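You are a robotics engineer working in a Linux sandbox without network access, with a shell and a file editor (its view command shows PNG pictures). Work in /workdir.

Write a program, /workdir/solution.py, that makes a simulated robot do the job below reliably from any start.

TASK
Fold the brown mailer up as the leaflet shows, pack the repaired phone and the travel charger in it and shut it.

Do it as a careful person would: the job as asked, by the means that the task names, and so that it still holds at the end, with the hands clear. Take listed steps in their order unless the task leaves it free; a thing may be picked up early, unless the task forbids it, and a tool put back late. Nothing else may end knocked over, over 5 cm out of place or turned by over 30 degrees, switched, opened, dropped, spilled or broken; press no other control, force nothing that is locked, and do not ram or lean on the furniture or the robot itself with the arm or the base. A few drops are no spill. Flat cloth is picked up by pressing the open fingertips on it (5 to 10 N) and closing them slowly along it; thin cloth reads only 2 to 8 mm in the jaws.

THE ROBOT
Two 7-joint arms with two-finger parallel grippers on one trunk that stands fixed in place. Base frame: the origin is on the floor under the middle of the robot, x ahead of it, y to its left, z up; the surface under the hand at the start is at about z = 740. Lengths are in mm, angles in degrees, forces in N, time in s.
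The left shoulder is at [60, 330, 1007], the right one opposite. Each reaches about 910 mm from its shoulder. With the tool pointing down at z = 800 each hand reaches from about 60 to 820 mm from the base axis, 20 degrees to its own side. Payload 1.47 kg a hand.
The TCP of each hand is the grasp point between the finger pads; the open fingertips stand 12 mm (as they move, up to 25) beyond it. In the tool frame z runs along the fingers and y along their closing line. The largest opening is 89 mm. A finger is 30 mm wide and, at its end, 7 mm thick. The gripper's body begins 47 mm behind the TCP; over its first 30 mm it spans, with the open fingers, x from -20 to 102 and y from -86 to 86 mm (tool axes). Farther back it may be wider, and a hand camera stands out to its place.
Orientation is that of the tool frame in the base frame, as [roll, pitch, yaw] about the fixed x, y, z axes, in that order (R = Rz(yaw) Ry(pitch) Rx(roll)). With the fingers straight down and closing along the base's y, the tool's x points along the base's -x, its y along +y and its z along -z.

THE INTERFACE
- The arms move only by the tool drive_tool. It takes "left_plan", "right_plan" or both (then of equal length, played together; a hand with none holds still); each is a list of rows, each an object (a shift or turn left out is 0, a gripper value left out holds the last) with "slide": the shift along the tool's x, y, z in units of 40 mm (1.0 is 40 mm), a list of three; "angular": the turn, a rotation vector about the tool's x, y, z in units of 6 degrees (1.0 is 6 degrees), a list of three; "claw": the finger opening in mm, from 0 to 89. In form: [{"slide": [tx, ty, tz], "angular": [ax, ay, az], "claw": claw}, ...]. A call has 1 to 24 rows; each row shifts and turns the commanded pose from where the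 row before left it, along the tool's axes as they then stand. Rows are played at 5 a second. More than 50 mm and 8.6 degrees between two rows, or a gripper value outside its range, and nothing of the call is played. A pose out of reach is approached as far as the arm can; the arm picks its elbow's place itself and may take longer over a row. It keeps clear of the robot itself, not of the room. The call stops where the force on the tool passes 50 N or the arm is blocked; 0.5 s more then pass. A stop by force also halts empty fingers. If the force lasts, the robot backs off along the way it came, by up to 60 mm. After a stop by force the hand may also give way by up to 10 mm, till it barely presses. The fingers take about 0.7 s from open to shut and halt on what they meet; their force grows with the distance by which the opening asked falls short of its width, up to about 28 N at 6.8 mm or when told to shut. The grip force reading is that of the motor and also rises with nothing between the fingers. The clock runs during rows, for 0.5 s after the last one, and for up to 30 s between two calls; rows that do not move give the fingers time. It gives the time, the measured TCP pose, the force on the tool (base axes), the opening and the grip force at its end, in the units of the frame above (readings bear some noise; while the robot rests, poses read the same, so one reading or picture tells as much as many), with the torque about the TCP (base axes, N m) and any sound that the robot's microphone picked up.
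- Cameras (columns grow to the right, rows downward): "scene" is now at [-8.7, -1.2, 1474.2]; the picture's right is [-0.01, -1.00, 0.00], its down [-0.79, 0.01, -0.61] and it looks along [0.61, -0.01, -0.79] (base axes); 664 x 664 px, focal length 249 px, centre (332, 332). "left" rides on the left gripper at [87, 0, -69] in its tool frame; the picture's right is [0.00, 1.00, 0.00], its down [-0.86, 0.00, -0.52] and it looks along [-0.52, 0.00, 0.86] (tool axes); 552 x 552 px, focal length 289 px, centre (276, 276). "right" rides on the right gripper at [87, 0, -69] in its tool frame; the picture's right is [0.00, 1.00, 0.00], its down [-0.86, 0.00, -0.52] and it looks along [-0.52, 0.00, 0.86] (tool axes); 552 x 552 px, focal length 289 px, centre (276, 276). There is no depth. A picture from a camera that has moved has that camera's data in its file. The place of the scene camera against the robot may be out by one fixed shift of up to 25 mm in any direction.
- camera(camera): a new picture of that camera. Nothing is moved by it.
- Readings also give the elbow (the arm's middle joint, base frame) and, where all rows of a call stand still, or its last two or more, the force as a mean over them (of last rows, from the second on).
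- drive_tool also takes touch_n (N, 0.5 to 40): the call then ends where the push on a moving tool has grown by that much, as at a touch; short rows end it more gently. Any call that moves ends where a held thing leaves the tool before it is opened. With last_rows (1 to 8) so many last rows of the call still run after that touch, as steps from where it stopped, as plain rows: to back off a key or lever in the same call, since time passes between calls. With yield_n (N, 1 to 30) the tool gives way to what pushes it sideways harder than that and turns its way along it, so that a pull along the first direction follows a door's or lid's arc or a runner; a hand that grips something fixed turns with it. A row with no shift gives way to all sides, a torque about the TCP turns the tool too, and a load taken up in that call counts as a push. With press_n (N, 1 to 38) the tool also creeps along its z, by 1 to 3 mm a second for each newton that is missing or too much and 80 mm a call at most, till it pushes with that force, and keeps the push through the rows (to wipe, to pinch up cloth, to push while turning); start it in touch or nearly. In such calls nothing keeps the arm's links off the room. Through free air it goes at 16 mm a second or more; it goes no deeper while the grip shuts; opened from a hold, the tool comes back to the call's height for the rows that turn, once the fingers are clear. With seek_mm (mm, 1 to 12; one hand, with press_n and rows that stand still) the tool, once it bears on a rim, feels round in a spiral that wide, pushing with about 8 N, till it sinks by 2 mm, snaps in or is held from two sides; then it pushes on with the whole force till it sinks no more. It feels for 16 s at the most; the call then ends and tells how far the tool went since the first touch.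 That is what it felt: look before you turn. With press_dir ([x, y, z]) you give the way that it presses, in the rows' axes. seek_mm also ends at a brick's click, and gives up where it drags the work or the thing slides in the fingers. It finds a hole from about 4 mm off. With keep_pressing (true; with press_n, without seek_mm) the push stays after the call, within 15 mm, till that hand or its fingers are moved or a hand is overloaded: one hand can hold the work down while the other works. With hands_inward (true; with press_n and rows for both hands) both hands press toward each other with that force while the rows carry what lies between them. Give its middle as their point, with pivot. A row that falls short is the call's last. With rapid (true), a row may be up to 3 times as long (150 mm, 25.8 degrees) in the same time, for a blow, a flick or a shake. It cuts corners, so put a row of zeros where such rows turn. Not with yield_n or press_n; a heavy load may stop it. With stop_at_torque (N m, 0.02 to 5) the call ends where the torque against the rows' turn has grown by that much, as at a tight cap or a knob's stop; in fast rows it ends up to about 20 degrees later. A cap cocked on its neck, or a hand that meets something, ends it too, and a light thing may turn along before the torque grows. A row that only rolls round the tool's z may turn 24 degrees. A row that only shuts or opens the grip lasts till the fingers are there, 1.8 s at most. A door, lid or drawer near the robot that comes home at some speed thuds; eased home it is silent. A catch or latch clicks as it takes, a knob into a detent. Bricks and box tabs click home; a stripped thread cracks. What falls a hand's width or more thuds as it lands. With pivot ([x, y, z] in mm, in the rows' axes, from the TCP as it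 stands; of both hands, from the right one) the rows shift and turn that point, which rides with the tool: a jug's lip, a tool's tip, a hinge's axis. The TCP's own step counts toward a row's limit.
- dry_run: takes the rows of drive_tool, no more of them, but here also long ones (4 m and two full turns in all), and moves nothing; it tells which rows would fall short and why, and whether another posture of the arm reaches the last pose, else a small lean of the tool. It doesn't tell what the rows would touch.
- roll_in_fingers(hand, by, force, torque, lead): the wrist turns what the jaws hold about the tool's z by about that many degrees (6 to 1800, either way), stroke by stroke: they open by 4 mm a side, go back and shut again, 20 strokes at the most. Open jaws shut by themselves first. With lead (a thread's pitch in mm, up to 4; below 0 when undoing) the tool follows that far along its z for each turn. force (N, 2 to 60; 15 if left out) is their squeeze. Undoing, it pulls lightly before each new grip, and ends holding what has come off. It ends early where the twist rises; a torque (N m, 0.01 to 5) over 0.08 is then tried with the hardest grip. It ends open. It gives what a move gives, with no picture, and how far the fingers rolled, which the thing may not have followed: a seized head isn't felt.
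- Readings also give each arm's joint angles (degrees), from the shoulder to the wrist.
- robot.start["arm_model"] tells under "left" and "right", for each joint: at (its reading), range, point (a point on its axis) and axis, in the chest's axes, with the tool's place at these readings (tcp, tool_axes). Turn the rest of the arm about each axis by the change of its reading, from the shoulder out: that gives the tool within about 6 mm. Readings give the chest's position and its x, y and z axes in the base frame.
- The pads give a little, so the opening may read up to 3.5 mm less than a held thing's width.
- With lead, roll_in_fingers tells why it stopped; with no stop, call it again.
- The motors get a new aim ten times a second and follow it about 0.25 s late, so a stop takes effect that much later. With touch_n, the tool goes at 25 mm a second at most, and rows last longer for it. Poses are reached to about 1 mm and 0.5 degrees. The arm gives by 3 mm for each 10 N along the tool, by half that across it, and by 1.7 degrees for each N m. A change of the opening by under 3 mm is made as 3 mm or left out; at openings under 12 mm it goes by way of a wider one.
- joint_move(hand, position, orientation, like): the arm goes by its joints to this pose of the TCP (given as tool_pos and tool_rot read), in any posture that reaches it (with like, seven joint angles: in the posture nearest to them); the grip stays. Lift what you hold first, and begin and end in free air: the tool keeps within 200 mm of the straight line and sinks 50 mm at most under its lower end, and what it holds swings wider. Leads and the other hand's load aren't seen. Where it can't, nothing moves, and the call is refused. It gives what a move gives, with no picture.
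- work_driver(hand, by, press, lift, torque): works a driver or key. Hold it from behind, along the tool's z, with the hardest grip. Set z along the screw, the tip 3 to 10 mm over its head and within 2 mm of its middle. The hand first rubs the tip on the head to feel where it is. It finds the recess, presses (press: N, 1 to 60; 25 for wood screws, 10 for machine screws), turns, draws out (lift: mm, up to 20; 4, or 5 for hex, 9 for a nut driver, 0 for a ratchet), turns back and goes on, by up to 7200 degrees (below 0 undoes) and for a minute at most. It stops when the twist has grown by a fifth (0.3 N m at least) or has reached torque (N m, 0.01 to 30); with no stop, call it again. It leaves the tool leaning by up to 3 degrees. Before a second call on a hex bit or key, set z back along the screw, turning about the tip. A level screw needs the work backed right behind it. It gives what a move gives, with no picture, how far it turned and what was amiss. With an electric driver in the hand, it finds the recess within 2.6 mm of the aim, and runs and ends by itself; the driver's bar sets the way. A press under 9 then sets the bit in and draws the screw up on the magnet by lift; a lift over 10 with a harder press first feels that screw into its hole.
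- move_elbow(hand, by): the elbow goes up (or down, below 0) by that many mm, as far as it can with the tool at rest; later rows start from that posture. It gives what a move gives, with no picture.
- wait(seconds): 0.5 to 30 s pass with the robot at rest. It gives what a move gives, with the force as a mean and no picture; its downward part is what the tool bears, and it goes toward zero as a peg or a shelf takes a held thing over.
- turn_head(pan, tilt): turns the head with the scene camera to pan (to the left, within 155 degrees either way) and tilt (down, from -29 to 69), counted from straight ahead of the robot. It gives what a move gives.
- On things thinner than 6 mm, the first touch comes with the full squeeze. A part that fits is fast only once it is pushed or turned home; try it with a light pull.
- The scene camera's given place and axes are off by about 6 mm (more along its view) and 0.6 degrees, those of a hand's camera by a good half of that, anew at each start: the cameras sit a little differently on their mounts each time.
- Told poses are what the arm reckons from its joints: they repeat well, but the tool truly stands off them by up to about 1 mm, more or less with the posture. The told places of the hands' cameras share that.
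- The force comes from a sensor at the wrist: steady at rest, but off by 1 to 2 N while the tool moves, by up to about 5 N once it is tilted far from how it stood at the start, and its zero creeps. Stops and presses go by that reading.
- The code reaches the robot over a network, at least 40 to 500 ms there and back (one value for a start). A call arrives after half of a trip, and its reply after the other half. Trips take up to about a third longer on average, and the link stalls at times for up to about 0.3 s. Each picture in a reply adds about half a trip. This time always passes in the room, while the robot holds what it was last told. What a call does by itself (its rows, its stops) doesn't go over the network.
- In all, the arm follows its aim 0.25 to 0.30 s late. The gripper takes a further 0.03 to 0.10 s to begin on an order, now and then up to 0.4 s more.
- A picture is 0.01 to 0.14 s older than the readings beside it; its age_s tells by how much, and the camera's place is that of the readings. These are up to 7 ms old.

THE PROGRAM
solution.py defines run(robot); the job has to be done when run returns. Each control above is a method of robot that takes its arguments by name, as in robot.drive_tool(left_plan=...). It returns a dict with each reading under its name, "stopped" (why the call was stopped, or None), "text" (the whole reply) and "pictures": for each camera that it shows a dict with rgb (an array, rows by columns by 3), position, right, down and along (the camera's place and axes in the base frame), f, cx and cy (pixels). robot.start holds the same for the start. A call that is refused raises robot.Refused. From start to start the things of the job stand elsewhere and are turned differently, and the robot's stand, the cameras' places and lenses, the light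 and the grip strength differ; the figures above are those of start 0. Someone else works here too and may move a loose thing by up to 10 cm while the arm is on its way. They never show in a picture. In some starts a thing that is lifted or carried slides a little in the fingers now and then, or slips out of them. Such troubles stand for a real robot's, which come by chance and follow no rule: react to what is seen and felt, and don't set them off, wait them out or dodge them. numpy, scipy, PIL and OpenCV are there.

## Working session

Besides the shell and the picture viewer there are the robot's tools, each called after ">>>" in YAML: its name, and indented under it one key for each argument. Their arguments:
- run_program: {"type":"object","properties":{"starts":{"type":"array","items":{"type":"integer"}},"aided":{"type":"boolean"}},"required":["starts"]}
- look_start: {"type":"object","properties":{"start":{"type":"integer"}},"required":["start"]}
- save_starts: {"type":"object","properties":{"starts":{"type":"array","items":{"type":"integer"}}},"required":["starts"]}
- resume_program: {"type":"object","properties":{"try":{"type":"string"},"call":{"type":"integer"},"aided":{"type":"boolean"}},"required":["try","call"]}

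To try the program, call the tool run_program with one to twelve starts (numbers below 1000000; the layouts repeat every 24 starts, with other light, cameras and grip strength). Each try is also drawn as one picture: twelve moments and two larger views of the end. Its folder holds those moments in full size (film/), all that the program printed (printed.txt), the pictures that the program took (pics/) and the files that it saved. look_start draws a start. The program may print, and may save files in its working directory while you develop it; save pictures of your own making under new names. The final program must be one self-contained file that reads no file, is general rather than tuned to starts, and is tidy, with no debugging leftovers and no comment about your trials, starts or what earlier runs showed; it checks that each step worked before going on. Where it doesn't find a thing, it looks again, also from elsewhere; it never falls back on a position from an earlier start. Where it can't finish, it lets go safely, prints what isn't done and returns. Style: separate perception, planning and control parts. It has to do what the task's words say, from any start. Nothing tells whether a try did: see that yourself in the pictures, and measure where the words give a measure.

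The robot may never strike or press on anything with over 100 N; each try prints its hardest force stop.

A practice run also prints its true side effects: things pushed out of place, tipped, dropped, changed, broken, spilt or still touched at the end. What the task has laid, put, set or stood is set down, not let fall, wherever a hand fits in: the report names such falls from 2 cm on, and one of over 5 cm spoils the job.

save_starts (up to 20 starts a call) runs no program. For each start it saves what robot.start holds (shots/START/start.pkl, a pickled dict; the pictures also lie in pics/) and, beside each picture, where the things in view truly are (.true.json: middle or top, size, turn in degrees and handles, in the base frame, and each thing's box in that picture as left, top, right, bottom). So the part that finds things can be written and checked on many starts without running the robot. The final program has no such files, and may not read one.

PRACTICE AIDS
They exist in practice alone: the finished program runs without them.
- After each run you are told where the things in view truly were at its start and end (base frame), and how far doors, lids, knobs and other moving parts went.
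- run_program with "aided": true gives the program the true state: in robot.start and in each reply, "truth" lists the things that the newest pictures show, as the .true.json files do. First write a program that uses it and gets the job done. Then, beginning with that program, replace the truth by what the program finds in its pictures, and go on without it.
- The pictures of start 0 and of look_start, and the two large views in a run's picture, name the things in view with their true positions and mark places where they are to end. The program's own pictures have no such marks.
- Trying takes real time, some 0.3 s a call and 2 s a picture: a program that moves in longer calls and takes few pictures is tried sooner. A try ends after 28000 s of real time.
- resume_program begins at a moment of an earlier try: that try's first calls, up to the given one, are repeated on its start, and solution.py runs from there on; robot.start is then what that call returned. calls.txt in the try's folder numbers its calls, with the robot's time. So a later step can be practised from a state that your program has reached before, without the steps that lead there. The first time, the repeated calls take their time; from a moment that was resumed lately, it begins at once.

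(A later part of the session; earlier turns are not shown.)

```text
truly, parts that move: brown mailer left front ear turns from 90 (shut) to 0 (open) degrees: -0 at the start, -14.5 to 144.4 on the way, 89.5 at the end; brown mailer left back ear turns from 90 (shut) to 0 (open) degrees: 0 at the start, -4.9 to 143.3 on the way, 89.5 at the end; brown mailer left lid wing turns from 90 (shut) to 0 (open) degrees: 0 at the start, -0.2 to 148.6 on the way, 89 at the end; brown mailer left inner wall turns from 90 (shut) to 0 (open) degrees: 0 at the start, 0 to 106.5 on the way, 98.6 at the end; brown mailer left wall top turns from 90 (shut) to 0 (open) degrees: 0 at the start, -0.2 to 98.8 on the way, 80.7 at the end; brown mailer left outer wall turns from 90 (shut) to 0 (open) degrees: -0 at the start, -0 to 90 on the way, 89.6 at the end; brown mailer front wall turns from 90 (shut) to 0 (open) degrees: 0 at the start, 0 to 141.8 on the way, 89.2 at the end; brown mailer back wall turns from 90 (shut) to 0 (open) degrees: -0 at the start, -0 to 102.9 on the way, 91.2 at the end
The mailer is packed and shut.
728 calls, 2205 s

start 18: the program ran to its end; ended at 1583 s after 756 calls; force stops 0; side effects: none; picture: runs/075_start18/film.png
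truly, at the start (base frame, mm): brown mailer middle [573.0, 185.0, 741.0], turned 62.0 degrees; repaired phone middle [702.0, -280.0, 748.0], turned -57.0 degrees; brown mailer inside top [569.0, 187.0, 743.0], turned 62.0 degrees; travel charger middle [662.0, -112.0, 750.0], turned 51.0 degrees; brown mailer back wall middle [496.0, 226.0, 741.0], turned to -0.0 degrees (shut 90.0, open 0.0); brown mailer lid middle [420.0, 266.0, 741.0], turned to -0.0 degrees (shut 90.0, open 0.0); brown mailer right back ear middle [553.0, 331.0, 741.0], turned to 0.0 degrees (shut 90.0, open 0.0); brown mailer left back ear middle [441.0, 120.0, 741.0], turned to 0.0 degrees (shut 90.0, open 0.0); brown mailer right lid wing middle [471.0, 363.0, 741.0], turned to 0.0 degrees (shut 90.0, open 0.0); brown mailer left lid wing middle [368.0, 170.0, 741.0], turned to 0.0 degrees (shut 90.0, open 0.0); brown mailer tuck flap middle [348.0, 305.0, 741.0], turned to -0.0 degrees (shut 90.0, open 0.0); brown mailer right outer wall middle [633.0, 299.0, 741.0], turned to -0.0 degrees (shut 90.0, open 0.0); brown mailer left outer wall middle [512.0, 71.0, 741.0], turned to -0.0 degrees (shut 90.0, open 0.0); brown mailer right wall top middle [649.0, 329.0, 741.0], turned to 0.0 degrees (shut 90.0, open 0.0); brown mailer front wall middle [649.0, 145.0, 741.0], turned to 0.0 degrees (shut 90.0, open 0.0); brown mailer left wall top middle [496.0, 41.0, 741.0], turned to 0.0 degrees (shut 90.0, open 0.0)
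truly, at the end (base frame, mm): brown mailer right wall top middle [430.0, -96.0, 803.0], turned to 80.8 degrees (shut 90.0, open 0.0); brown mailer right outer wall middle [430.0, -99.0, 772.0], turned to 89.6 degrees (shut 90.0, open 0.0); brown mailer right inner wall middle [430.0, -92.0, 774.0], turned to 98.4 degrees (shut 90.0, open 0.0); brown mailer left wall top middle [438.0, 94.0, 803.0], turned to 80.3 degrees (shut 90.0, open 0.0); brown mailer left outer wall middle [438.0, 98.0, 772.0], turned to 89.6 degrees (shut 90.0, open 0.0); brown mailer left inner wall middle [438.0, 91.0, 774.0], turned to 98.9 degrees (shut 90.0, open 0.0); key sheet middle [533.0, 550.0, 756.0], turned -93.0 degrees; brown mailer lid middle [434.0, -1.0, 800.0], turned to 91.1 degrees (shut 90.0, open 0.0); brown mailer front wall middle [377.0, 1.0, 772.0], turned to 89.2 degrees (shut 90.0, open 0.0); display module middle [533.0, 642.0, 755.0], turned -87.0 degrees; parts board middle [635.0, 590.0, 746.0], turned -90.0 degrees; white battery middle [731.0, 564.0, 756.0], turned -87.0 degrees
truly, parts that move: brown mailer back wall turns from 90 (shut) to 0 (open) degrees: -0 at the start, -0 to 102.7 on the way, 91.2 at the end; brown mailer lid turns from 90 (shut) to 0 (open) degrees: -0 at the start, -73 to 91.3 on the way, 91.1 at the end; brown mailer right back ear turns from 90 (shut) to 0 (open) degrees: 0 at the start, -1 to 144.3 on the way, 89.5 at the end; brown mailer left back ear turns from 90 (shut) to 0 (open) degrees: 0 at the start, -4.9 to 141 on the way, 89.5 at the end; brown mailer right lid wing turns from 90 (shut) to 0 (open) degrees: 0 at the start, -3.3 to 153.4 on the way, 90.7 at the end; brown mailer left lid wing turns from 90 (shut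) to 0 (open) degrees: 0 at the start, 0 to 150.2 on the way, 89 at the end; brown mailer tuck flap turns from 90 (shut) to 0 (open) degrees: -0 at the start, -0 to 142.4 on the way, 88.5 at the end; brown mailer right outer wall turns from 90 (shut) to 0 (open) degrees: -0 at the start, -0 to 90.4 on the way, 89.6 at the end
The mailer is packed and shut.
756 calls, 2292 s

start 19: the program ran to its end; ended at 1840 s after 813 calls; force stops 1, the hardest at 55 N; side effects: none; picture: runs/075_start19/film.png
truly, at the start (base frame, mm): brown mailer middle [571.0, 170.0, 741.0], turned -11.0 degrees; repaired phone middle [443.0, -127.0, 748.0], turned -176.0 degrees; brown mailer inside top [572.0, 174.0, 743.0], turned -11.0 degrees; travel charger middle [693.0, -82.0, 750.0], turned 12.0 degrees; brown mailer left back ear middle [471.0, 278.0, 741.0], turned to 0.0 degrees (shut 90.0, open 0.0); brown mailer left outer wall middle [445.0, 196.0, 741.0], turned to -0.0 degrees (shut 90.0, open 0.0); brown mailer left wall top middle [412.0, 202.0, 741.0], turned to 0.0 degrees (shut 90.0, open 0.0); brown mailer left inner wall middle [379.0, 209.0, 741.0], turned to 0.0 degrees (shut 90.0, open 0.0); brown mailer left lid wing middle [498.0, 361.0, 741.0], turned to 0.0 degrees (shut 90.0, open 0.0); brown mailer back wall middle [589.0, 256.0, 741.0], turned to -0.0 degrees (shut 90.0, open 0.0); brown mailer left front ear middle [437.0, 110.0, 741.0], turned to -0.0 degrees (shut 90.0, open 0.0); brown mailer lid middle [605.0, 339.0, 741.0], turned to -0.0 degrees (shut 90.0, open 0.0); brown mailer front wall middle [554.0, 85.0, 741.0], turned to 0.0 degrees (shut 90.0, open 0.0); brown mailer tuck flap middle [621.0, 420.0,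 741.0], turned to -0.0 degrees (shut 90.0, open 0.0); brown mailer right back ear middle [706.0, 231.0, 741.0], turned to 0.0 degrees (shut 90.0, open 0.0); brown mailer right front ear middle [672.0, 63.0, 741.0], turned to -0.0 degrees (shut 90.0, open 0.0)
truly, at the end (base frame, mm): brown mailer right wall top middle [460.0, -71.0, 802.0], turned to 93.7 degrees (shut 90.0, open 0.0); brown mailer right outer wall middle [461.0, -74.0, 772.0], turned to 89.6 degrees (shut 90.0, open 0.0); brown mailer right inner wall middle [460.0, -67.0, 772.0], turned to 85.7 degrees (shut 90.0, open 0.0); brown mailer left wall top middle [447.0, 119.0, 803.0], turned to 81.3 degrees (shut 90.0, open 0.0); brown mailer left outer wall middle [447.0, 122.0, 772.0], turned to 89.6 degrees (shut 90.0, open 0.0); brown mailer left inner wall middle [447.0, 115.0, 774.0], turned to 97.9 degrees (shut 90.0, open 0.0); brown mailer lid middle [454.0, 24.0, 800.0], turned to 91.4 degrees (shut 90.0, open 0.0); brown mailer front wall middle [397.0, 20.0, 772.0], turned to 89.5 degrees (shut 90.0, open 0.0); key sheet middle [583.0, 650.0, 756.0], turned -93.0 degrees; display module middle [583.0, 742.0, 755.0], turned -87.0 degrees
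truly, parts that move: brown mailer left back ear turns from 90 (shut) to 0 (open) degrees: 0 at the start, -4.9 to 145.2 on the way, 89.5 at the end; brown mailer left outer wall turns from 90 (shut) to 0 (open) degrees: -0 at the start, -0 to 90.2 on the way, 89.6 at the end; brown mailer left wall top turns from 90 (shut) to 0 (open) degrees: 0 at the start, -0.2 to 99.1 on the way, 81.3 at the end; brown mailer left inner wall turns from 90 (shut) to 0 (open) degrees: 0 at the start, 0 to 108.6 on the way, 97.9 at the end; brown mailer left lid wing turns from 90 (shut) to 0 (open) degrees: 0 at the start, -1.1 to 148.9 on the way, 89 at the end; brown mailer back wall turns from 90 (shut) to 0 (open) degrees: -0 at the start, -0 to 101.9 on the way, 90.9 at the end; brown mailer left front ear turns from 90 (shut) to 0 (open) degrees: -0 at the start, -12.8 to 143.2 on the way, 89.5 at the end; brown mailer lid turns from 90 (shut) to 0 (open) degrees: -0 at the start, -72.4 to 91.5 on the way, 91.4 at the end
Trouble while trying to roll the right wall in: the right hand was stopped: stopped in row 2 (right hand): the force on the tool passed its limit at 55 N (the readings are from after the stop); the commanded pose is now the measured one.
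435 roll the right wall in: B=84 F=84 RBE=84 RFE=85 LBE=85 LFE=84
Trouble while trying to pack the phone and the charger: the load slipped from the fingers.
735 shut the lid: B=89 F=89 RBE=90 RFE=90 LBE=90 LFE=90 RO=90 RT=80 RI=99 LO=90 LT=80 LI=99 LW=88 RW=86 L=80 T=111
The mailer is packed and shut.
813 calls, 2596 s

start 20: the program ran to its end; ended at 1500 s after 735 calls; force stops 0; side effects: none; picture: runs/075_start20/film.png
truly, at the start (base frame, mm): brown mailer middle [629.0, 130.0, 741.0], turned 67.0 degrees; repaired phone middle [584.0, -138.0, 748.0], turned 101.0 degrees; brown mailer inside top [625.0, 131.0, 743.0], turned 67.0 degrees; travel charger middle [654.0, -297.0, 750.0], turned 128.0 degrees; brown mailer left lid wing middle [427.0, 95.0, 741.0], turned to 0.0 degrees (shut 90.0, open 0.0); brown mailer lid middle [470.0, 196.0, 741.0], turned to -0.0 degrees (shut 90.0, open 0.0); brown mailer left back ear middle [504.0, 52.0, 741.0], turned to 0.0 degrees (shut 90.0, open 0.0); brown mailer tuck flap middle [394.0, 227.0, 741.0], turned to -0.0 degrees (shut 90.0, open 0.0); brown mailer back wall middle [549.0, 163.0, 741.0], turned to -0.0 degrees (shut 90.0, open 0.0); brown mailer right lid wing middle [511.0, 297.0, 741.0], turned to 0.0 degrees (shut 90.0, open 0.0); brown mailer left outer wall middle [580.0, 11.0, 741.0], turned to -0.0 degrees (shut 90.0, open 0.0); brown mailer left wall top middle [567.0, -21.0, 741.0], turned to 0.0 degrees (shut 90.0, open 0.0); brown mailer right back ear middle [596.0, 273.0, 741.0], turned to 0.0 degrees (shut 90.0, open 0.0); brown mailer left inner wall middle [554.0, -51.0, 741.0], turned to 0.0 degrees (shut 90.0, open 0.0); brown mailer left front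 ear middle [662.0, -14.0, 741.0], turned to -0.0 degrees (shut 90.0, open 0.0); brown mailer right outer wall middle [679.0, 249.0, 741.0], turned to -0.0 degrees (shut 90.0, open 0.0)
truly, at the end (base frame, mm): brown mailer right wall top middle [435.0, -98.0, 803.0], turned to 80.4 degrees (shut 90.0, open 0.0); brown mailer right outer wall middle [435.0, -101.0, 772.0], turned to 89.6 degrees (shut 90.0, open 0.0); brown mailer right inner wall middle [435.0, -94.0, 774.0], turned to 98.8 degrees (shut 90.0, open 0.0); brown mailer left wall top middle [437.0, 92.0, 803.0], turned to 81.2 degrees (shut 90.0, open 0.0); brown mailer left outer wall middle [437.0, 96.0, 772.0], turned to 89.6 degrees (shut 90.0, open 0.0); brown mailer left inner wall middle [437.0, 89.0, 774.0], turned to 98.0 degrees (shut 90.0, open 0.0); key sheet middle [533.0, 550.0, 756.0], turned -93.0 degrees; brown mailer lid middle [436.0, -3.0, 800.0], turned to 91.2 degrees (shut 90.0, open 0.0); brown mailer front wall middle [379.0, -2.0, 772.0], turned to 89.3 degrees (shut 90.0, open 0.0); display module middle [533.0, 642.0, 755.0], turned -87.0 degrees; parts board middle [635.0, 590.0, 746.0], turned -90.0 degrees; white battery middle [731.0, 564.0, 756.0], turned -87.0 degrees
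truly, parts that move: brown mailer left lid wing turns from 90 (shut) to 0 (open) degrees: 0 at the start, 0 to 150 on the way, 89 at the end; brown mailer lid turns from 90 (shut) to 0 (open) degrees: -0 at the start, -73.4 to 91.3 on the way, 91.2 at the end; brown mailer left back ear turns from 90 (shut) to 0 (open) degrees: 0 at the start, -4.7 to 142.2 on the way, 89.5 at the end; brown mailer tuck flap turns from 90 (shut) to 0 (open) degrees: -0 at the start, -0 to 143 on the way, 88.4 at the end; brown mailer back wall turns from 90 (shut) to 0 (open) degrees: -0 at the start, -0 to 102.6 on the way, 91.1 at the end; brown mailer right lid wing turns from 90 (shut) to 0 (open) degrees: 0 at the start, -14.4 to 153.2 on the way, 91.2 at the end; brown mailer left outer wall turns from 90 (shut) to 0 (open) degrees: -0 at the start, -0 to 89.9 on the way, 89.6 at the end; brown mailer left wall top turns from 90 (shut) to 0 (open) degrees: 0 at the start, -0.2 to 98.5 on the way, 81.2 at the end
The mailer is packed and shut.
735 calls, 2236 s

start 22: the program ran to its end; ended at 1170 s after 595 calls; force stops 1, the hardest at 53 N; side effects: none; picture: runs/075_start22/film.png
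truly, at the start (base frame, mm): brown mailer middle [519.0, -28.0, 741.0], turned 53.0 degrees; repaired phone middle [657.0, -266.0, 748.0], turned -173.0 degrees; brown mailer inside top [516.0, -26.0, 743.0], turned 53.0 degrees; travel charger middle [747.0, -335.0, 750.0], turned -50.0 degrees; brown mailer back wall middle [449.0, 24.0, 741.0], turned to -0.0 degrees (shut 90.0, open 0.0); brown mailer right back ear middle [522.0, 119.0, 741.0], turned to 0.0 degrees (shut 90.0, open 0.0); brown mailer lid middle [381.0, 75.0, 741.0], turned to -0.0 degrees (shut 90.0, open 0.0); brown mailer right outer wall middle [596.0, 75.0, 741.0], turned to -0.0 degrees (shut 90.0, open 0.0); brown mailer right lid wing middle [446.0, 163.0, 741.0], turned to 0.0 degrees (shut 90.0, open 0.0); brown mailer right wall top middle [617.0, 102.0, 741.0], turned to 0.0 degrees (shut 90.0, open 0.0); brown mailer front wall middle [588.0, -80.0, 741.0], turned to 0.0 degrees (shut 90.0, open 0.0); brown mailer left back ear middle [378.0, -73.0, 741.0], turned to 0.0 degrees (shut 90.0, open 0.0); brown mailer right inner wall middle [636.0, 129.0, 741.0], turned to 0.0 degrees (shut 90.0, open 0.0); brown mailer right front ear middle [659.0, 16.0, 741.0], turned to -0.0 degrees (shut 90.0, open 0.0); brown mailer left outer wall middle [442.0, -132.0, 741.0], turned to -0.0 degrees (shut 90.0, open 0.0); brown mailer left lid wing middle [315.0, -12.0, 741.0], turned to 0.0 degrees (shut 90.0, open 0.0)
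truly, at the end (base frame, mm): brown mailer middle [433.0, 8.0, 741.0], turned -88.0 degrees; repaired phone middle [657.0, -266.0, 748.0], turned -173.0 degrees; brown mailer inside top [437.0, 8.0, 743.0], turned -88.0 degrees; travel charger middle [552.0, -284.0, 750.0], turned -46.0 degrees; brown mailer left lid wing middle [496.0, 120.0, 857.0], turned to 0.0 degrees (shut 90.0, open 0.0); brown mailer left inner wall middle [425.0, 204.0, 743.0], turned to 1.1 degrees (shut 90.0, open 0.0); brown mailer left wall top middle [426.0, 171.0, 742.0], turned to 1.1 degrees (shut 90.0, open 0.0); brown mailer left back ear middle [465.0, 107.0, 774.0], turned to 84.7 degrees (shut 90.0, open 0.0); brown mailer left outer wall middle [428.0, 137.0, 742.0], turned to 0.4 degrees (shut 90.0, open 0.0); brown mailer left front ear middle [392.0, 104.0, 775.0], turned to 85.7 degrees (shut 90.0, open 0.0); brown mailer right lid wing middle [508.0, -98.0, 857.0], turned to -9.4 degrees (shut 90.0, open 0.0); brown mailer lid middle [500.0, 11.0, 857.0], turned to 7.6 degrees (shut 90.0, open 0.0); brown mailer tuck flap middle [503.0, 11.0, 938.0], turned to -0.3 degrees (shut 90.0, open 0.0); brown mailer right inner wall middle [437.0, -112.0, 803.0], turned to 67.2 degrees (shut 90.0, open 0.0); brown mailer right wall top middle [438.0, -138.0, 784.0], turned to 41.9 degrees (shut 90.0, open 0.0); brown mailer back wall middle [494.0, 11.0, 772.0], turned to 80.8 degrees (shut 90.0, open 0.0)
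truly, parts that move: brown mailer back wall turns from 90 (shut) to 0 (open) degrees: -0 at the start, -0 to 103.4 on the way, 80.8 at the end; brown mailer right back ear turns from 90 (shut) to 0 (open) degrees: 0 at the start, -1.1 to 140.9 on the way, 83.5 at the end; brown mailer lid turns from 90 (shut) to 0 (open) degrees: -0 at the start, -0.4 to 16.6 on the way, 7.6 at the end; brown mailer right outer wall turns from 90 (shut) to 0 (open) degrees: -0 at the start, -0 to 90.3 on the way, 32.4 at the end; brown mailer right lid wing turns from 90 (shut) to 0 (open) degrees: 0 at the start, -14.5 to 0.8 on the way, -9.4 at the end; brown mailer right wall top turns from 90 (shut) to 0 (open) degrees: 0 at the start, -0.2 to 78.7 on the way, 41.9 at the end; brown mailer front wall turns from 90 (shut) to 0 (open) degrees: 0 at the start, 0 to 140 on the way, 80.1 at the end; brown mailer left back ear turns from 90 (shut) to 0 (open) degrees: 0 at the start, -4 to 143.7 on the way, 84.7 at the end
444 roll the right wall in: B=84 F=83 RBE=84 RFE=87 LBE=84 LFE=86
Trouble while trying to roll the right wall in: the right hand was stopped: stopped in row 2 (right hand): the force on the tool passed its limit at 53 N (the readings are from after the stop); the commanded pose is now the measured one.
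504 roll the right wall in: B=79
537 roll the right wall in: 
Trouble while trying to look: the mailer is not to be seen as it was expected.
Not done: roll the right wall in; roll the left wall in; fold the left wing in; fold the right wing in; fold the tuck flap; pack the phone and the charger; shut the lid.
595 calls, 1731 s

start 23: the program ran to its end; ended at 1313 s after 664 calls; force stops 3, the hardest at 53 N; side effects: none; picture: runs/075_start23/film.png
truly, at the start (base frame, mm): brown mailer middle [528.0, 207.0, 741.0], turned 126.0 degrees; repaired phone middle [535.0, -122.0, 748.0], turned -58.0 degrees; brown mailer inside top [525.0, 205.0, 743.0], turned 126.0 degrees; travel charger middle [734.0, -118.0, 750.0], turned 59.0 degrees; brown mailer back wall middle [457.0, 156.0, 741.0], turned to -0.0 degrees (shut 90.0, open 0.0); brown mailer right back ear middle [388.0, 254.0, 741.0], turned to 0.0 degrees (shut 90.0, open 0.0); brown mailer right lid wing middle [323.0, 194.0, 741.0], turned to 0.0 degrees (shut 90.0, open 0.0); brown mailer lid middle [388.0, 106.0, 741.0], turned to -0.0 degrees (shut 90.0, open 0.0); brown mailer right outer wall middle [452.0, 312.0, 741.0], turned to -0.0 degrees (shut 90.0, open 0.0); brown mailer right wall top middle [432.0, 339.0, 741.0], turned to 0.0 degrees (shut 90.0, open 0.0); brown mailer right inner wall middle [413.0, 366.0, 741.0], turned to 0.0 degrees (shut 90.0, open 0.0); brown mailer tuck flap middle [322.0, 58.0, 741.0], turned to -0.0 degrees (shut 90.0, open 0.0); brown mailer left back ear middle [529.0, 60.0, 741.0], turned to 0.0 degrees (shut 90.0, open 0.0); brown mailer left lid wing middle [452.0, 17.0, 741.0], turned to 0.0 degrees (shut 90.0, open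 0.0); brown mailer front wall middle [598.0, 258.0, 741.0], turned to 0.0 degrees (shut 90.0, open 0.0); brown mailer right front ear middle [527.0, 354.0, 741.0], turned to -0.0 degrees (shut 90.0, open 0.0)
truly, at the end (base frame, mm): brown mailer middle [436.0, 14.0, 741.0], turned -87.0 degrees; repaired phone middle [611.0, -211.0, 748.0], turned -90.0 degrees; brown mailer inside top [440.0, 14.0, 743.0], turned -87.0 degrees; travel charger middle [656.0, -315.0, 750.0], turned 52.0 degrees; brown mailer left lid wing middle [496.0, 127.0, 857.0], turned to 0.0 degrees (shut 90.0, open 0.0); brown mailer left inner wall middle [426.0, 210.0, 743.0], turned to 0.9 degrees (shut 90.0, open 0.0); brown mailer left wall top middle [427.0, 177.0, 742.0], turned to 1.1 degrees (shut 90.0, open 0.0); brown mailer left back ear middle [467.0, 112.0, 774.0], turned to 85.7 degrees (shut 90.0, open 0.0); brown mailer left outer wall middle [429.0, 143.0, 742.0], turned to 0.4 degrees (shut 90.0, open 0.0); brown mailer left front ear middle [396.0, 109.0, 773.0], turned to 85.4 degrees (shut 90.0, open 0.0); brown mailer right lid wing middle [512.0, -91.0, 857.0], turned to -11.0 degrees (shut 90.0, open 0.0); brown mailer lid middle [502.0, 17.0, 857.0], turned to 8.7 degrees (shut 90.0, open 0.0); brown mailer tuck flap middle [502.0, 17.0, 938.0], turned to 0.9 degrees (shut 90.0, open 0.0); brown mailer right wall top middle [443.0, -125.0, 791.0], turned to 39.0 degrees (shut 90.0, open 0.0); brown mailer right inner wall middle [441.0, -97.0, 806.0], turned to 68.9 degrees (shut 90.0, open 0.0); brown mailer back wall middle [497.0, 17.0, 772.0], turned to 81.0 degrees (shut 90.0, open 0.0)
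truly, parts that move: brown mailer back wall turns from 90 (shut) to 0 (open) degrees: -0 at the start, -0 to 102.8 on the way, 81 at the end; brown mailer right back ear turns from 90 (shut) to 0 (open) degrees: 0 at the start, -1.1 to 143.1 on the way, 84.6 at the end; brown mailer right lid wing turns from 90 (shut) to 0 (open) degrees: 0 at the start, -16.7 to 0.9 on the way, -11 at the end; brown mailer lid turns from 90 (shut) to 0 (open) degrees: -0 at the start, -0.6 to 18.2 on the way, 8.7 at the end; brown mailer right outer wall turns from 90 (shut) to 0 (open) degrees: -0 at the start, -0 to 90.3 on the way, 48.7 at the end; brown mailer right wall top turns from 90 (shut) to 0 (open) degrees: 0 at the start, -0.1 to 74.4 on the way, 39 at the end; brown mailer right inner wall turns from 90 (shut) to 0 (open) degrees: 0 at the start, 0 to 116.7 on the way, 68.9 at the end; brown mailer tuck flap turns from 90 (shut) to 0 (open) degrees: -0 at the start, -0 to 1.4 on the way, 0.9 at the end
Trouble while trying to raise the back wall: the right hand was stopped: stopped in row 13 (left hand): the force on the tool passed its limit at 50 N (the readings are from after the stop); the commanded pose is now the measured one.
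Trouble while trying to let go: the left hand has lost its hold.
269 raise the back wall: B=18
340 loosen the front wall: B=80
537 roll the right wall in: B=84 F=83 RBE=85 RFE=87 LBE=85 LFE=85
Trouble while trying to look: the mailer is not to be seen as it was expected.
Trouble while trying to roll the right wall in: the right hand was stopped: stopped in row 18 (right hand): the force on the tool passed its limit at 53 N (the readings are from after the stop); the commanded pose is now the measured one.
599 roll the right wall in: 
Trouble while trying to roll the right wall in: the right hand was stopped: stopped in row 18 (right hand): the force on the tool passed its limit at 53 N (the readings are from after the stop); the commanded pose is now the measured one.
624 roll the right wall in: 
Trouble while trying to look: the mailer is not to be seen as it was expected.
Not done: roll the right wall in; roll the left wall in; fold the left wing in; fold the right wing in; fold the tuck flap; pack the phone and the charger; shut the lid.
664 calls, 1865 s

start 2: the program ran to its end; ended at 1672 s after 776 calls; force stops 0; side effects: none; picture: runs/075_start2/film.png
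truly, at the start (base frame, mm): brown mailer middle [570.0, 177.0, 741.0], turned 158.0 degrees; repaired phone middle [485.0, -219.0, 748.0], turned -79.0 degrees; brown mailer inside top [568.0, 173.0, 743.0], turned 158.0 degrees; travel charger middle [681.0, -76.0, 750.0], turned -15.0 degrees; brown mailer right front ear middle [490.0, 301.0, 741.0], turned to -0.0 degrees (shut 90.0, open 0.0); brown mailer right wall top middle [418.0, 237.0, 741.0], turned to 0.0 degrees (shut 90.0, open 0.0); brown mailer right outer wall middle [450.0, 224.0, 741.0], turned to -0.0 degrees (shut 90.0, open 0.0); brown mailer right inner wall middle [387.0, 249.0, 741.0], turned to 0.0 degrees (shut 90.0, open 0.0); brown mailer front wall middle [602.0, 258.0, 741.0], turned to 0.0 degrees (shut 90.0, open 0.0); brown mailer right back ear middle [427.0, 141.0, 741.0], turned to 0.0 degrees (shut 90.0, open 0.0); brown mailer back wall middle [538.0, 96.0, 741.0], turned to -0.0 degrees (shut 90.0, open 0.0); brown mailer right lid wing middle [404.0, 56.0, 741.0], turned to 0.0 degrees (shut 90.0, open 0.0); brown mailer left front ear middle [713.0, 213.0, 741.0], turned to -0.0 degrees (shut 90.0, open 0.0); brown mailer tuck flap middle [476.0, -59.0, 741.0], turned to -0.0 degrees (shut 90.0, open 0.0); brown mailer left outer wall middle [690.0, 130.0, 741.0], turned to -0.0 degrees (shut 90.0, open 0.0); brown mailer lid middle [506.0, 17.0, 741.0], turned to -0.0 degrees (shut 90.0, open 0.0)
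truly, at the end (base frame, mm): brown mailer right wall top middle [443.0, -93.0, 803.0], turned to 86.9 degrees (shut 90.0, open 0.0); brown mailer right outer wall middle [443.0, -97.0, 772.0], turned to 89.6 degrees (shut 90.0, open 0.0); brown mailer right inner wall middle [443.0, -90.0, 773.0], turned to 92.4 degrees (shut 90.0, open 0.0); brown mailer left wall top middle [447.0, 97.0, 803.0], turned to 80.5 degrees (shut 90.0, open 0.0); brown mailer left outer wall middle [447.0, 100.0, 772.0], turned to 89.6 degrees (shut 90.0, open 0.0); brown mailer left inner wall middle [447.0, 93.0, 774.0], turned to 98.7 degrees (shut 90.0, open 0.0); brown mailer left lid wing middle [448.0, 89.0, 778.0], turned to 89.0 degrees (shut 90.0, open 0.0); brown mailer lid middle [445.0, 2.0, 800.0], turned to 91.1 degrees (shut 90.0, open 0.0); brown mailer front wall middle [388.0, 3.0, 772.0], turned to 89.3 degrees (shut 90.0, open 0.0); key sheet middle [533.0, 600.0, 756.0], turned -93.0 degrees; parts board middle [635.0, 640.0, 746.0], turned -90.0 degrees; display module middle [533.0, 692.0, 755.0], turned -87.0 degrees; white battery middle [731.0, 614.0, 756.0], turned -87.0 degrees; leaflet middle [876.0, -188.0, 873.0], turned -102.0 degrees
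truly, parts that move: brown mailer right front ear turns from 90 (shut) to 0 (open) degrees: -0 at the start, -13.4 to 146.7 on the way, 89.5 at the end; brown mailer right wall top turns from 90 (shut) to 0 (open) degrees: 0 at the start, -0.1 to 93.8 on the way, 86.9 at the end; brown mailer right outer wall turns from 90 (shut) to 0 (open) degrees: -0 at the start, -0 to 90.4 on the way, 89.6 at the end; brown mailer right inner wall turns from 90 (shut) to 0 (open) degrees: 0 at the start, 0 to 109.2 on the way, 92.4 at the end; brown mailer front wall turns from 90 (shut) to 0 (open) degrees: 0 at the start, 0 to 141.3 on the way, 89.3 at the end; brown mailer right back ear turns from 90 (shut) to 0 (open) degrees: 0 at the start, -1 to 140.7 on the way, 89.5 at the end; brown mailer back wall turns from 90 (shut) to 0 (open) degrees: -0 at the start, -0 to 102.6 on the way, 91.1 at the end; brown mailer right lid wing turns from 90 (shut) to 0 (open) degrees: 0 at the start, -0.3 to 146.4 on the way, 89 at the end
292 loosen the front wall: B=80
The mailer is packed and shut.
776 calls, 2384 s

start 9: the program ran to its end; ended at 1366 s after 666 calls; force stops 0; side effects: none; picture: runs/075_start9/film.png
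truly, at the start (base frame, mm): brown mailer middle [566.0, 38.0, 741.0], turned -69.0 degrees; repaired phone middle [728.0, -282.0, 748.0], turned 112.0 degrees; brown mailer inside top [569.0, 40.0, 743.0], turned -69.0 degrees; travel charger middle [763.0, -177.0, 750.0], turned -32.0 degrees; brown mailer left front ear middle [443.0, 120.0, 741.0], turned to -0.0 degrees (shut 90.0, open 0.0); brown mailer left wall top middle [508.0, 191.0, 741.0], turned to 0.0 degrees (shut 90.0, open 0.0); brown mailer left inner wall middle [496.0, 222.0, 741.0], turned to 0.0 degrees (shut 90.0, open 0.0); brown mailer left outer wall middle [520.0, 159.0, 741.0], turned to -0.0 degrees (shut 90.0, open 0.0); brown mailer front wall middle [485.0, 8.0, 741.0], turned to 0.0 degrees (shut 90.0, open 0.0); brown mailer left back ear middle [603.0, 181.0, 741.0], turned to 0.0 degrees (shut 90.0, open 0.0); brown mailer right front ear middle [528.0, -104.0, 741.0], turned to -0.0 degrees (shut 90.0, open 0.0); brown mailer back wall middle [647.0, 69.0, 741.0], turned to -0.0 degrees (shut 90.0, open 0.0); brown mailer left lid wing middle [688.0, 202.0, 741.0], turned to 0.0 degrees (shut 90.0, open 0.0); brown mailer right inner wall middle [635.0, -145.0, 741.0], turned to 0.0 degrees (shut 90.0, open 0.0); brown mailer right wall top middle [624.0, -114.0, 741.0], turned to 0.0 degrees (shut 90.0, open 0.0); brown mailer lid middle [727.0, 100.0, 741.0], turned to -0.0 degrees (shut 90.0, open 0.0)
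truly, at the end (base frame, mm): brown mailer right wall top middle [433.0, -92.0, 803.0], turned to 80.9 degrees (shut 90.0, open 0.0); brown mailer right outer wall middle [433.0, -96.0, 772.0], turned to 89.6 degrees (shut 90.0, open 0.0); brown mailer right inner wall middle [433.0, -89.0, 774.0], turned to 98.3 degrees (shut 90.0, open 0.0); brown mailer left wall top middle [438.0, 98.0, 803.0], turned to 80.5 degrees (shut 90.0, open 0.0); brown mailer left outer wall middle [438.0, 101.0, 772.0], turned to 89.6 degrees (shut 90.0, open 0.0); brown mailer left inner wall middle [438.0, 94.0, 774.0], turned to 98.7 degrees (shut 90.0, open 0.0); key sheet middle [533.0, 550.0, 756.0], turned -93.0 degrees; brown mailer lid middle [436.0, 3.0, 800.0], turned to 91.1 degrees (shut 90.0, open 0.0); brown mailer front wall middle [379.0, 4.0, 772.0], turned to 89.2 degrees (shut 90.0, open 0.0); display module middle [533.0, 642.0, 755.0], turned -87.0 degrees; parts board middle [635.0, 590.0, 746.0], turned -90.0 degrees; white battery middle [731.0, 564.0, 756.0], turned -87.0 degrees
truly, parts that move: brown mailer left front ear turns from 90 (shut) to 0 (open) degrees: -0 at the start, -13.6 to 147.8 on the way, 89.5 at the end; brown mailer left wall top turns from 90 (shut) to 0 (open) degrees: 0 at the start, -0.2 to 99.4 on the way, 80.5 at the end; brown mailer left inner wall turns from 90 (shut) to 0 (open) degrees: 0 at the start, 0 to 110 on the way, 98.7 at the end; brown mailer left outer wall turns from 90 (shut) to 0 (open) degrees: -0 at the start, -0 to 90.4 on the way, 89.6 at the end; brown mailer front wall turns from 90 (shut) to 0 (open) degrees: 0 at the start, 0 to 141.4 on the way, 89.2 at the end; brown mailer left back ear turns from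 90 (shut) to 0 (open) degrees: 0 at the start, -5 to 145.2 on the way, 89.5 at the end; brown mailer right front ear turns from 90 (shut) to 0 (open) degrees: -0 at the start, -13.6 to 146.2 on the way, 89.5 at the end; brown mailer back wall turns from 90 (shut) to 0 (open) degrees: -0 at the start, -0 to 102.7 on the way, 91.2 at the end
The mailer is packed and shut.
666 calls, 2044 s
```

```bash
cd /workdir; cat > dev/rl.sh <<'E'
#!/bin/bash
# the roll part of a log: rl.sh run [attempt] [side]
awk -v k=${2:-1} -v s="=== roll the ${3:-right}" '/^===/{on=0} index($0,s){n++; if(n==k)on=1} on' /workdir/runs/$1/log.txt | grep -E "roll_side|press_tabs|SEEN|TROUB" | grep -v joint | tail -n +4 | sed -E 's/ t[0-9]+ (roll_side|press_tabs_home)//; s/ drive//; s/ +/ /g; s/\[ /[/g; s/ \]/]/g' | cut -c1-190
E
chmod +x dev/rl.sh; for r in 4 22; do echo "== $r"; dev/rl.sh 075_start$r; done
```

```text
== 4
462:405 r[260.6 -17.2 149.9] w0 F[0.1 -0.3 0.] 
 SEEN 43 follow_mailer r [462.9 -1.6 -92.6] B=84 ERR [0.7 -1. 0.4] L-6 scnan cl0.73 (5.2s)
480:409 r[254.6 -2.8 178.1] w0 F[0.2 0.1 0.2] [lF[1 1 9]] box=(-1,1,-0) 
482:410 r[259.5 -27.4 29.8] w0 F[0.2 0.2 0.6] [lF[0 1 10]] 
483:411 l[72.3 66.4 84.4] w3 F[-0.5 0.1 1.] B=83 L=5 box=(-2,1,-0) 
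484:413 l[85.7 65.8 105.9] w3 F[-0.3 -0.1 -0.5] B=81 L=3 LO=2 LT=1 LI=1 box=(-3,4,1) tilt=9 
485:414 r[210.2 -27.9 20.2] w0 F[0.5 -0.3 -0.2] [lF[0 0 0]] LO=3 
486:415 l[71.4 66.1 84.4] w3 F[0.4 -0.1 0.3] B=87 L=4 LO=1 RO=13 RT=7 RI=6 box=(-1,2,-0) tilt=3 
487:416 l[71.2 67.8 84.3] w3 F[2. 0.8 11.7] B=86 L=6 tilt=4 
488:416 l[71.2 67.9 84.3] w3 F[1.2 0.4 11.4] 
489:418 l[71.3 58.7 84.4] w3 F[1.3 0.1 11.7] B=90 RT=8 RI=7 tilt=2 
490:419 r[108.4 -8.9 104.1] w0 F[25.6 -5. 1.9] [lF[27 10 9]] B=92 L=21 LO=4 LW=10 RFE=87 RBE=89 RO=78 RT=-6 RI=-9 RW=-21 box=(-34,-5,-7) tilt=17 
491:420 r[83.4 -9.4 29.4] w43 F[-0.4 1.8 1.6] [lF[0 -2 8]] F=83 B=83 L=12 LO=1 LW=0 RFE=90 RBE=90 RO=90 RT=78 RI=62 RW=-7 box=(-0,-6,-0) tilt=0 
492:422 r[94.9 -9.5 12.] w9 F[-2.7 3. -2.4] [lF[-1 0 8]] RT=70 RI=110 
493:425 r[95.1 -9.5 12.2] w9 F[-2.4 2.7 -2.2] [lF[-1 0 8]] box=(1,-6,-0) tilt=1 
494:425 r[95.1 -9.5 12.2] w9 F[-2.1 2.5 -2.2] [lF[0 0 8]] 
495:396 r[95.4 -9.6 10.2] w9 F[1. 0.2 4.2] [lF[-2 0 8]] tilt=0 
496:396 r[95.4 -9.6 10.1] w9 F[4.8 -2.8 15.7] [lF[-2 0 7]] 
497:396 r[95.3 -9.5 10.] w9 F[7.6 -5.5 25.1] [lF[-2 0 7]] RT=71 RI=109 
498:396 r[95. -8.6 2.3] w9 F[3.2 -0.7 14.9] [lF[-1 0 8]] RT=72 RI=108 box=(1,-5,-0) 
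499:396 r[94.8 -8.5 2.2] w10 F[5.8 -2.8 24.5] [lF[-2 0 7]] 
500:396 r[94.2 -8.5 1.8] w11 F[9.3 -6.3 34.6] [lF[-2 0 7]] 
501:390 r[98.1 -12.1 5.2] w10 F[-5.2 4.2 -1.2] [lF[-4 -2 7]] box=(3,-8,-0) tilt=1 
502:390 r[97.9 -10.4 4.8] w9 F[-1. 1.8 0.2] [lF[-3 -1 7]] box=(3,-7,-0) 
503:391 r[98. -10.5 4.7] w18 F[0.2 1.7 0.] [lF[-3 -1 7]] RT=71 box=(2,-7,-0) 
504:392 r[98.2 -10.3 24.] w18 F[0.3 1.4 -0.2] [lF[-3 -1 7]] L=13 box=(2,-7,1) 
505:393 r[97.4 -10.3 24.3] w9 F[-2. 2.5 -0.2] [lF[-3 -1 7]] RI=109 box=(3,-7,1) 
506:396 r[97.1 -10.2 22.2] w9 F[1.2 0.3 4.9] [lF[-4 -1 7]] L=12 tilt=0 
507:396 r[97. -10.2 22.] w9 F[2.7 -2.9 14.6] [lF[-4 -1 7]] 
508:396 r[96.9 -10.1 21.9] w9 F[5.8 -5.6 25.1] [lF[-4 -1 6]] RT=72 box=(2,-6,1) 
509:396 r[96.7 -9.4 19.9] w9 F[6.6 -6.1 30.5] [lF[-4 -1 6]] RT=73 RI=107 
 SEEN 44 follow_mailer r None scnan cl0.52 (3.4s)
 SEEN 45 follow_mailer rr None scnan cl0.51 (6.4s)
== 22
 SEEN 41 follow_mailer r [442.8 -4.5 -91.] B=84 ERR [0.5 -1.2 -0.] L-4 scnan cl0.75 (4.8s)
466:409 r[256.2 -5.2 178.5] w0 F[-0.2 -0.2 0.1] [lF[1 0 10]] box=(-0,1,0) 
468:410 r[260.4 -27.6 31.9] w0 F[-0.5 0.5 0.2] [lF[0 1 10]] 
469:411 l[71.9 64.4 84.8] w3 F[0.3 -0.4 0.2] box=(-2,1,0) 
470:413 l[86.1 65.6 106.6] w3 F[-0.4 -0.6 0.3] B=81 L=3 LO=2 LT=1 LI=1 box=(-5,3,0) tilt=9 
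471:414 r[210. -28. 21.] w0 F[-0.4 0.6 0.7] [lF[0 -1 1]] LO=3 
472:415 l[71.6 65.1 86.] w3 F[0.3 -0.3 0.6] B=86 L=4 LO=1 RO=13 RT=7 RI=6 box=(-1,1,0) tilt=2 
473:416 l[71.3 65.7 84.6] w3 F[2.2 0.6 10.] B=87 L=5 box=(-2,1,0) tilt=4 
474:416 l[71.4 65.6 84.6] w3 F[1.3 0.9 12.] 
475:418 l[71.7 57.6 85.] w3 F[1.7 0.4 12.4] B=91 L=6 box=(-1,1,0) tilt=2 
476:419 r[114.1 -7. 108.9] w0 F[44.2 -9.9 12.2] [lF[33 11 16]] B=92 L=16 LO=3 LW=9 RO=64 RI=5 RW=-14 box=(-33,1,-6) tilt=13 
477:420 r[83.4 -9.6 31.8] w46 F[-0.1 1.4 1.5] [lF[-1 -2 10]] B=82 L=12 LO=0 LW=0 RFE=89 RBE=90 RO=88 RT=79 RI=59 RW=-7 box=(-0,-9,0) tilt=0 
478:422 r[94.4 -10.3 13.4] w9 F[-3.5 2.1 -1.6] [lF[-1 -1 10]] RFE=90 RO=90 RT=69 RI=111 box=(-0,-8,0) 
479:425 r[94.5 -10.3 13.4] w9 F[-3.3 2.1 -1.3] [lF[-1 -1 10]] tilt=1 
480:425 r[94.6 -10.3 13.5] w9 F[-2.9 2. -1.1] [lF[-1 -1 10]] 
481:396 r[94.9 -9.5 11.9] w9 F[-1. 1.2 3.1] [lF[-2 -1 10]] tilt=0 
482:396 r[95.1 -9.2 9.4] w9 F[-0.5 -0. 6.3] [lF[-2 -1 10]] 
483:396 r[94.9 -9.1 5.2] w9 F[-0.1 1.2 6.1] [lF[-2 -1 10]] RT=70 RI=110 
484:396 r[94.8 -9. 2.8] w9 F[1.6 -1.6 11.5] [lF[-2 -1 10]] 
485:396 r[94.7 -9. 2.6] w9 F[5. -3.3 22.1] [lF[-2 -1 10]] 
486:396 r[94.3 -9. 2.3] w10 F[6.5 -5.3 29.4] [lF[-2 -1 9]] RT=69 
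487:390 r[96.7 -11.6 5.] w9 F[-6. 3.9 -2.] [lF[-3 -2 9]] LO=1 RI=111 box=(2,-10,0) tilt=1 
488:390 r[96.2 -10.7 4.] w9 F[1.1 0.9 0.4] [lF[-3 -2 9]] box=(2,-9,0) tilt=0 
489:391 r[95.8 -10.8 3.4] w18 F[-0.3 1.6 0.4] [lF[-3 -1 9]] RT=68 RI=108 box=(1,-9,0) 
490:392 r[96.3 -11.2 23.4] w18 F[-1.1 1.6 -1.4] [lF[-3 -1 9]] L=13 RT=65 RI=110 tilt=1 
491:393 r[95.8 -11.4 23.2] w9 F[-2.5 1.7 -0.7] [lF[-3 0 9]] RT=66 RI=114 
492:396 r[96.1 -10.8 21.2] w9 F[0.5 -0.9 3.7] [lF[-4 0 9]] L=12 box=(2,-8,0) tilt=0 
493:396 r[95.9 -10.7 20.7] w9 F[3.6 -4.6 12.2] [lF[-3 -1 9]] RT=67 RI=113 box=(1,-8,0) 
494:396 r[95.8 -10.7 20.5] w9 F[7.1 -6.6 23.6] [lF[-3 -1 8]] 
495:396 r[95.7 -10.7 20.5] w9 F[8.3 -8.9 33.1] [lF[-4 0 8]] 
 SEEN 42 follow_mailer r [432.5 -4.1 -90.8] ERR [0.1 -0.5 0.2] B+4 L-14 RBE-5 RO-89 RT-42 RI-67 RW+7 scnan cl0.56 (4.1s)
```

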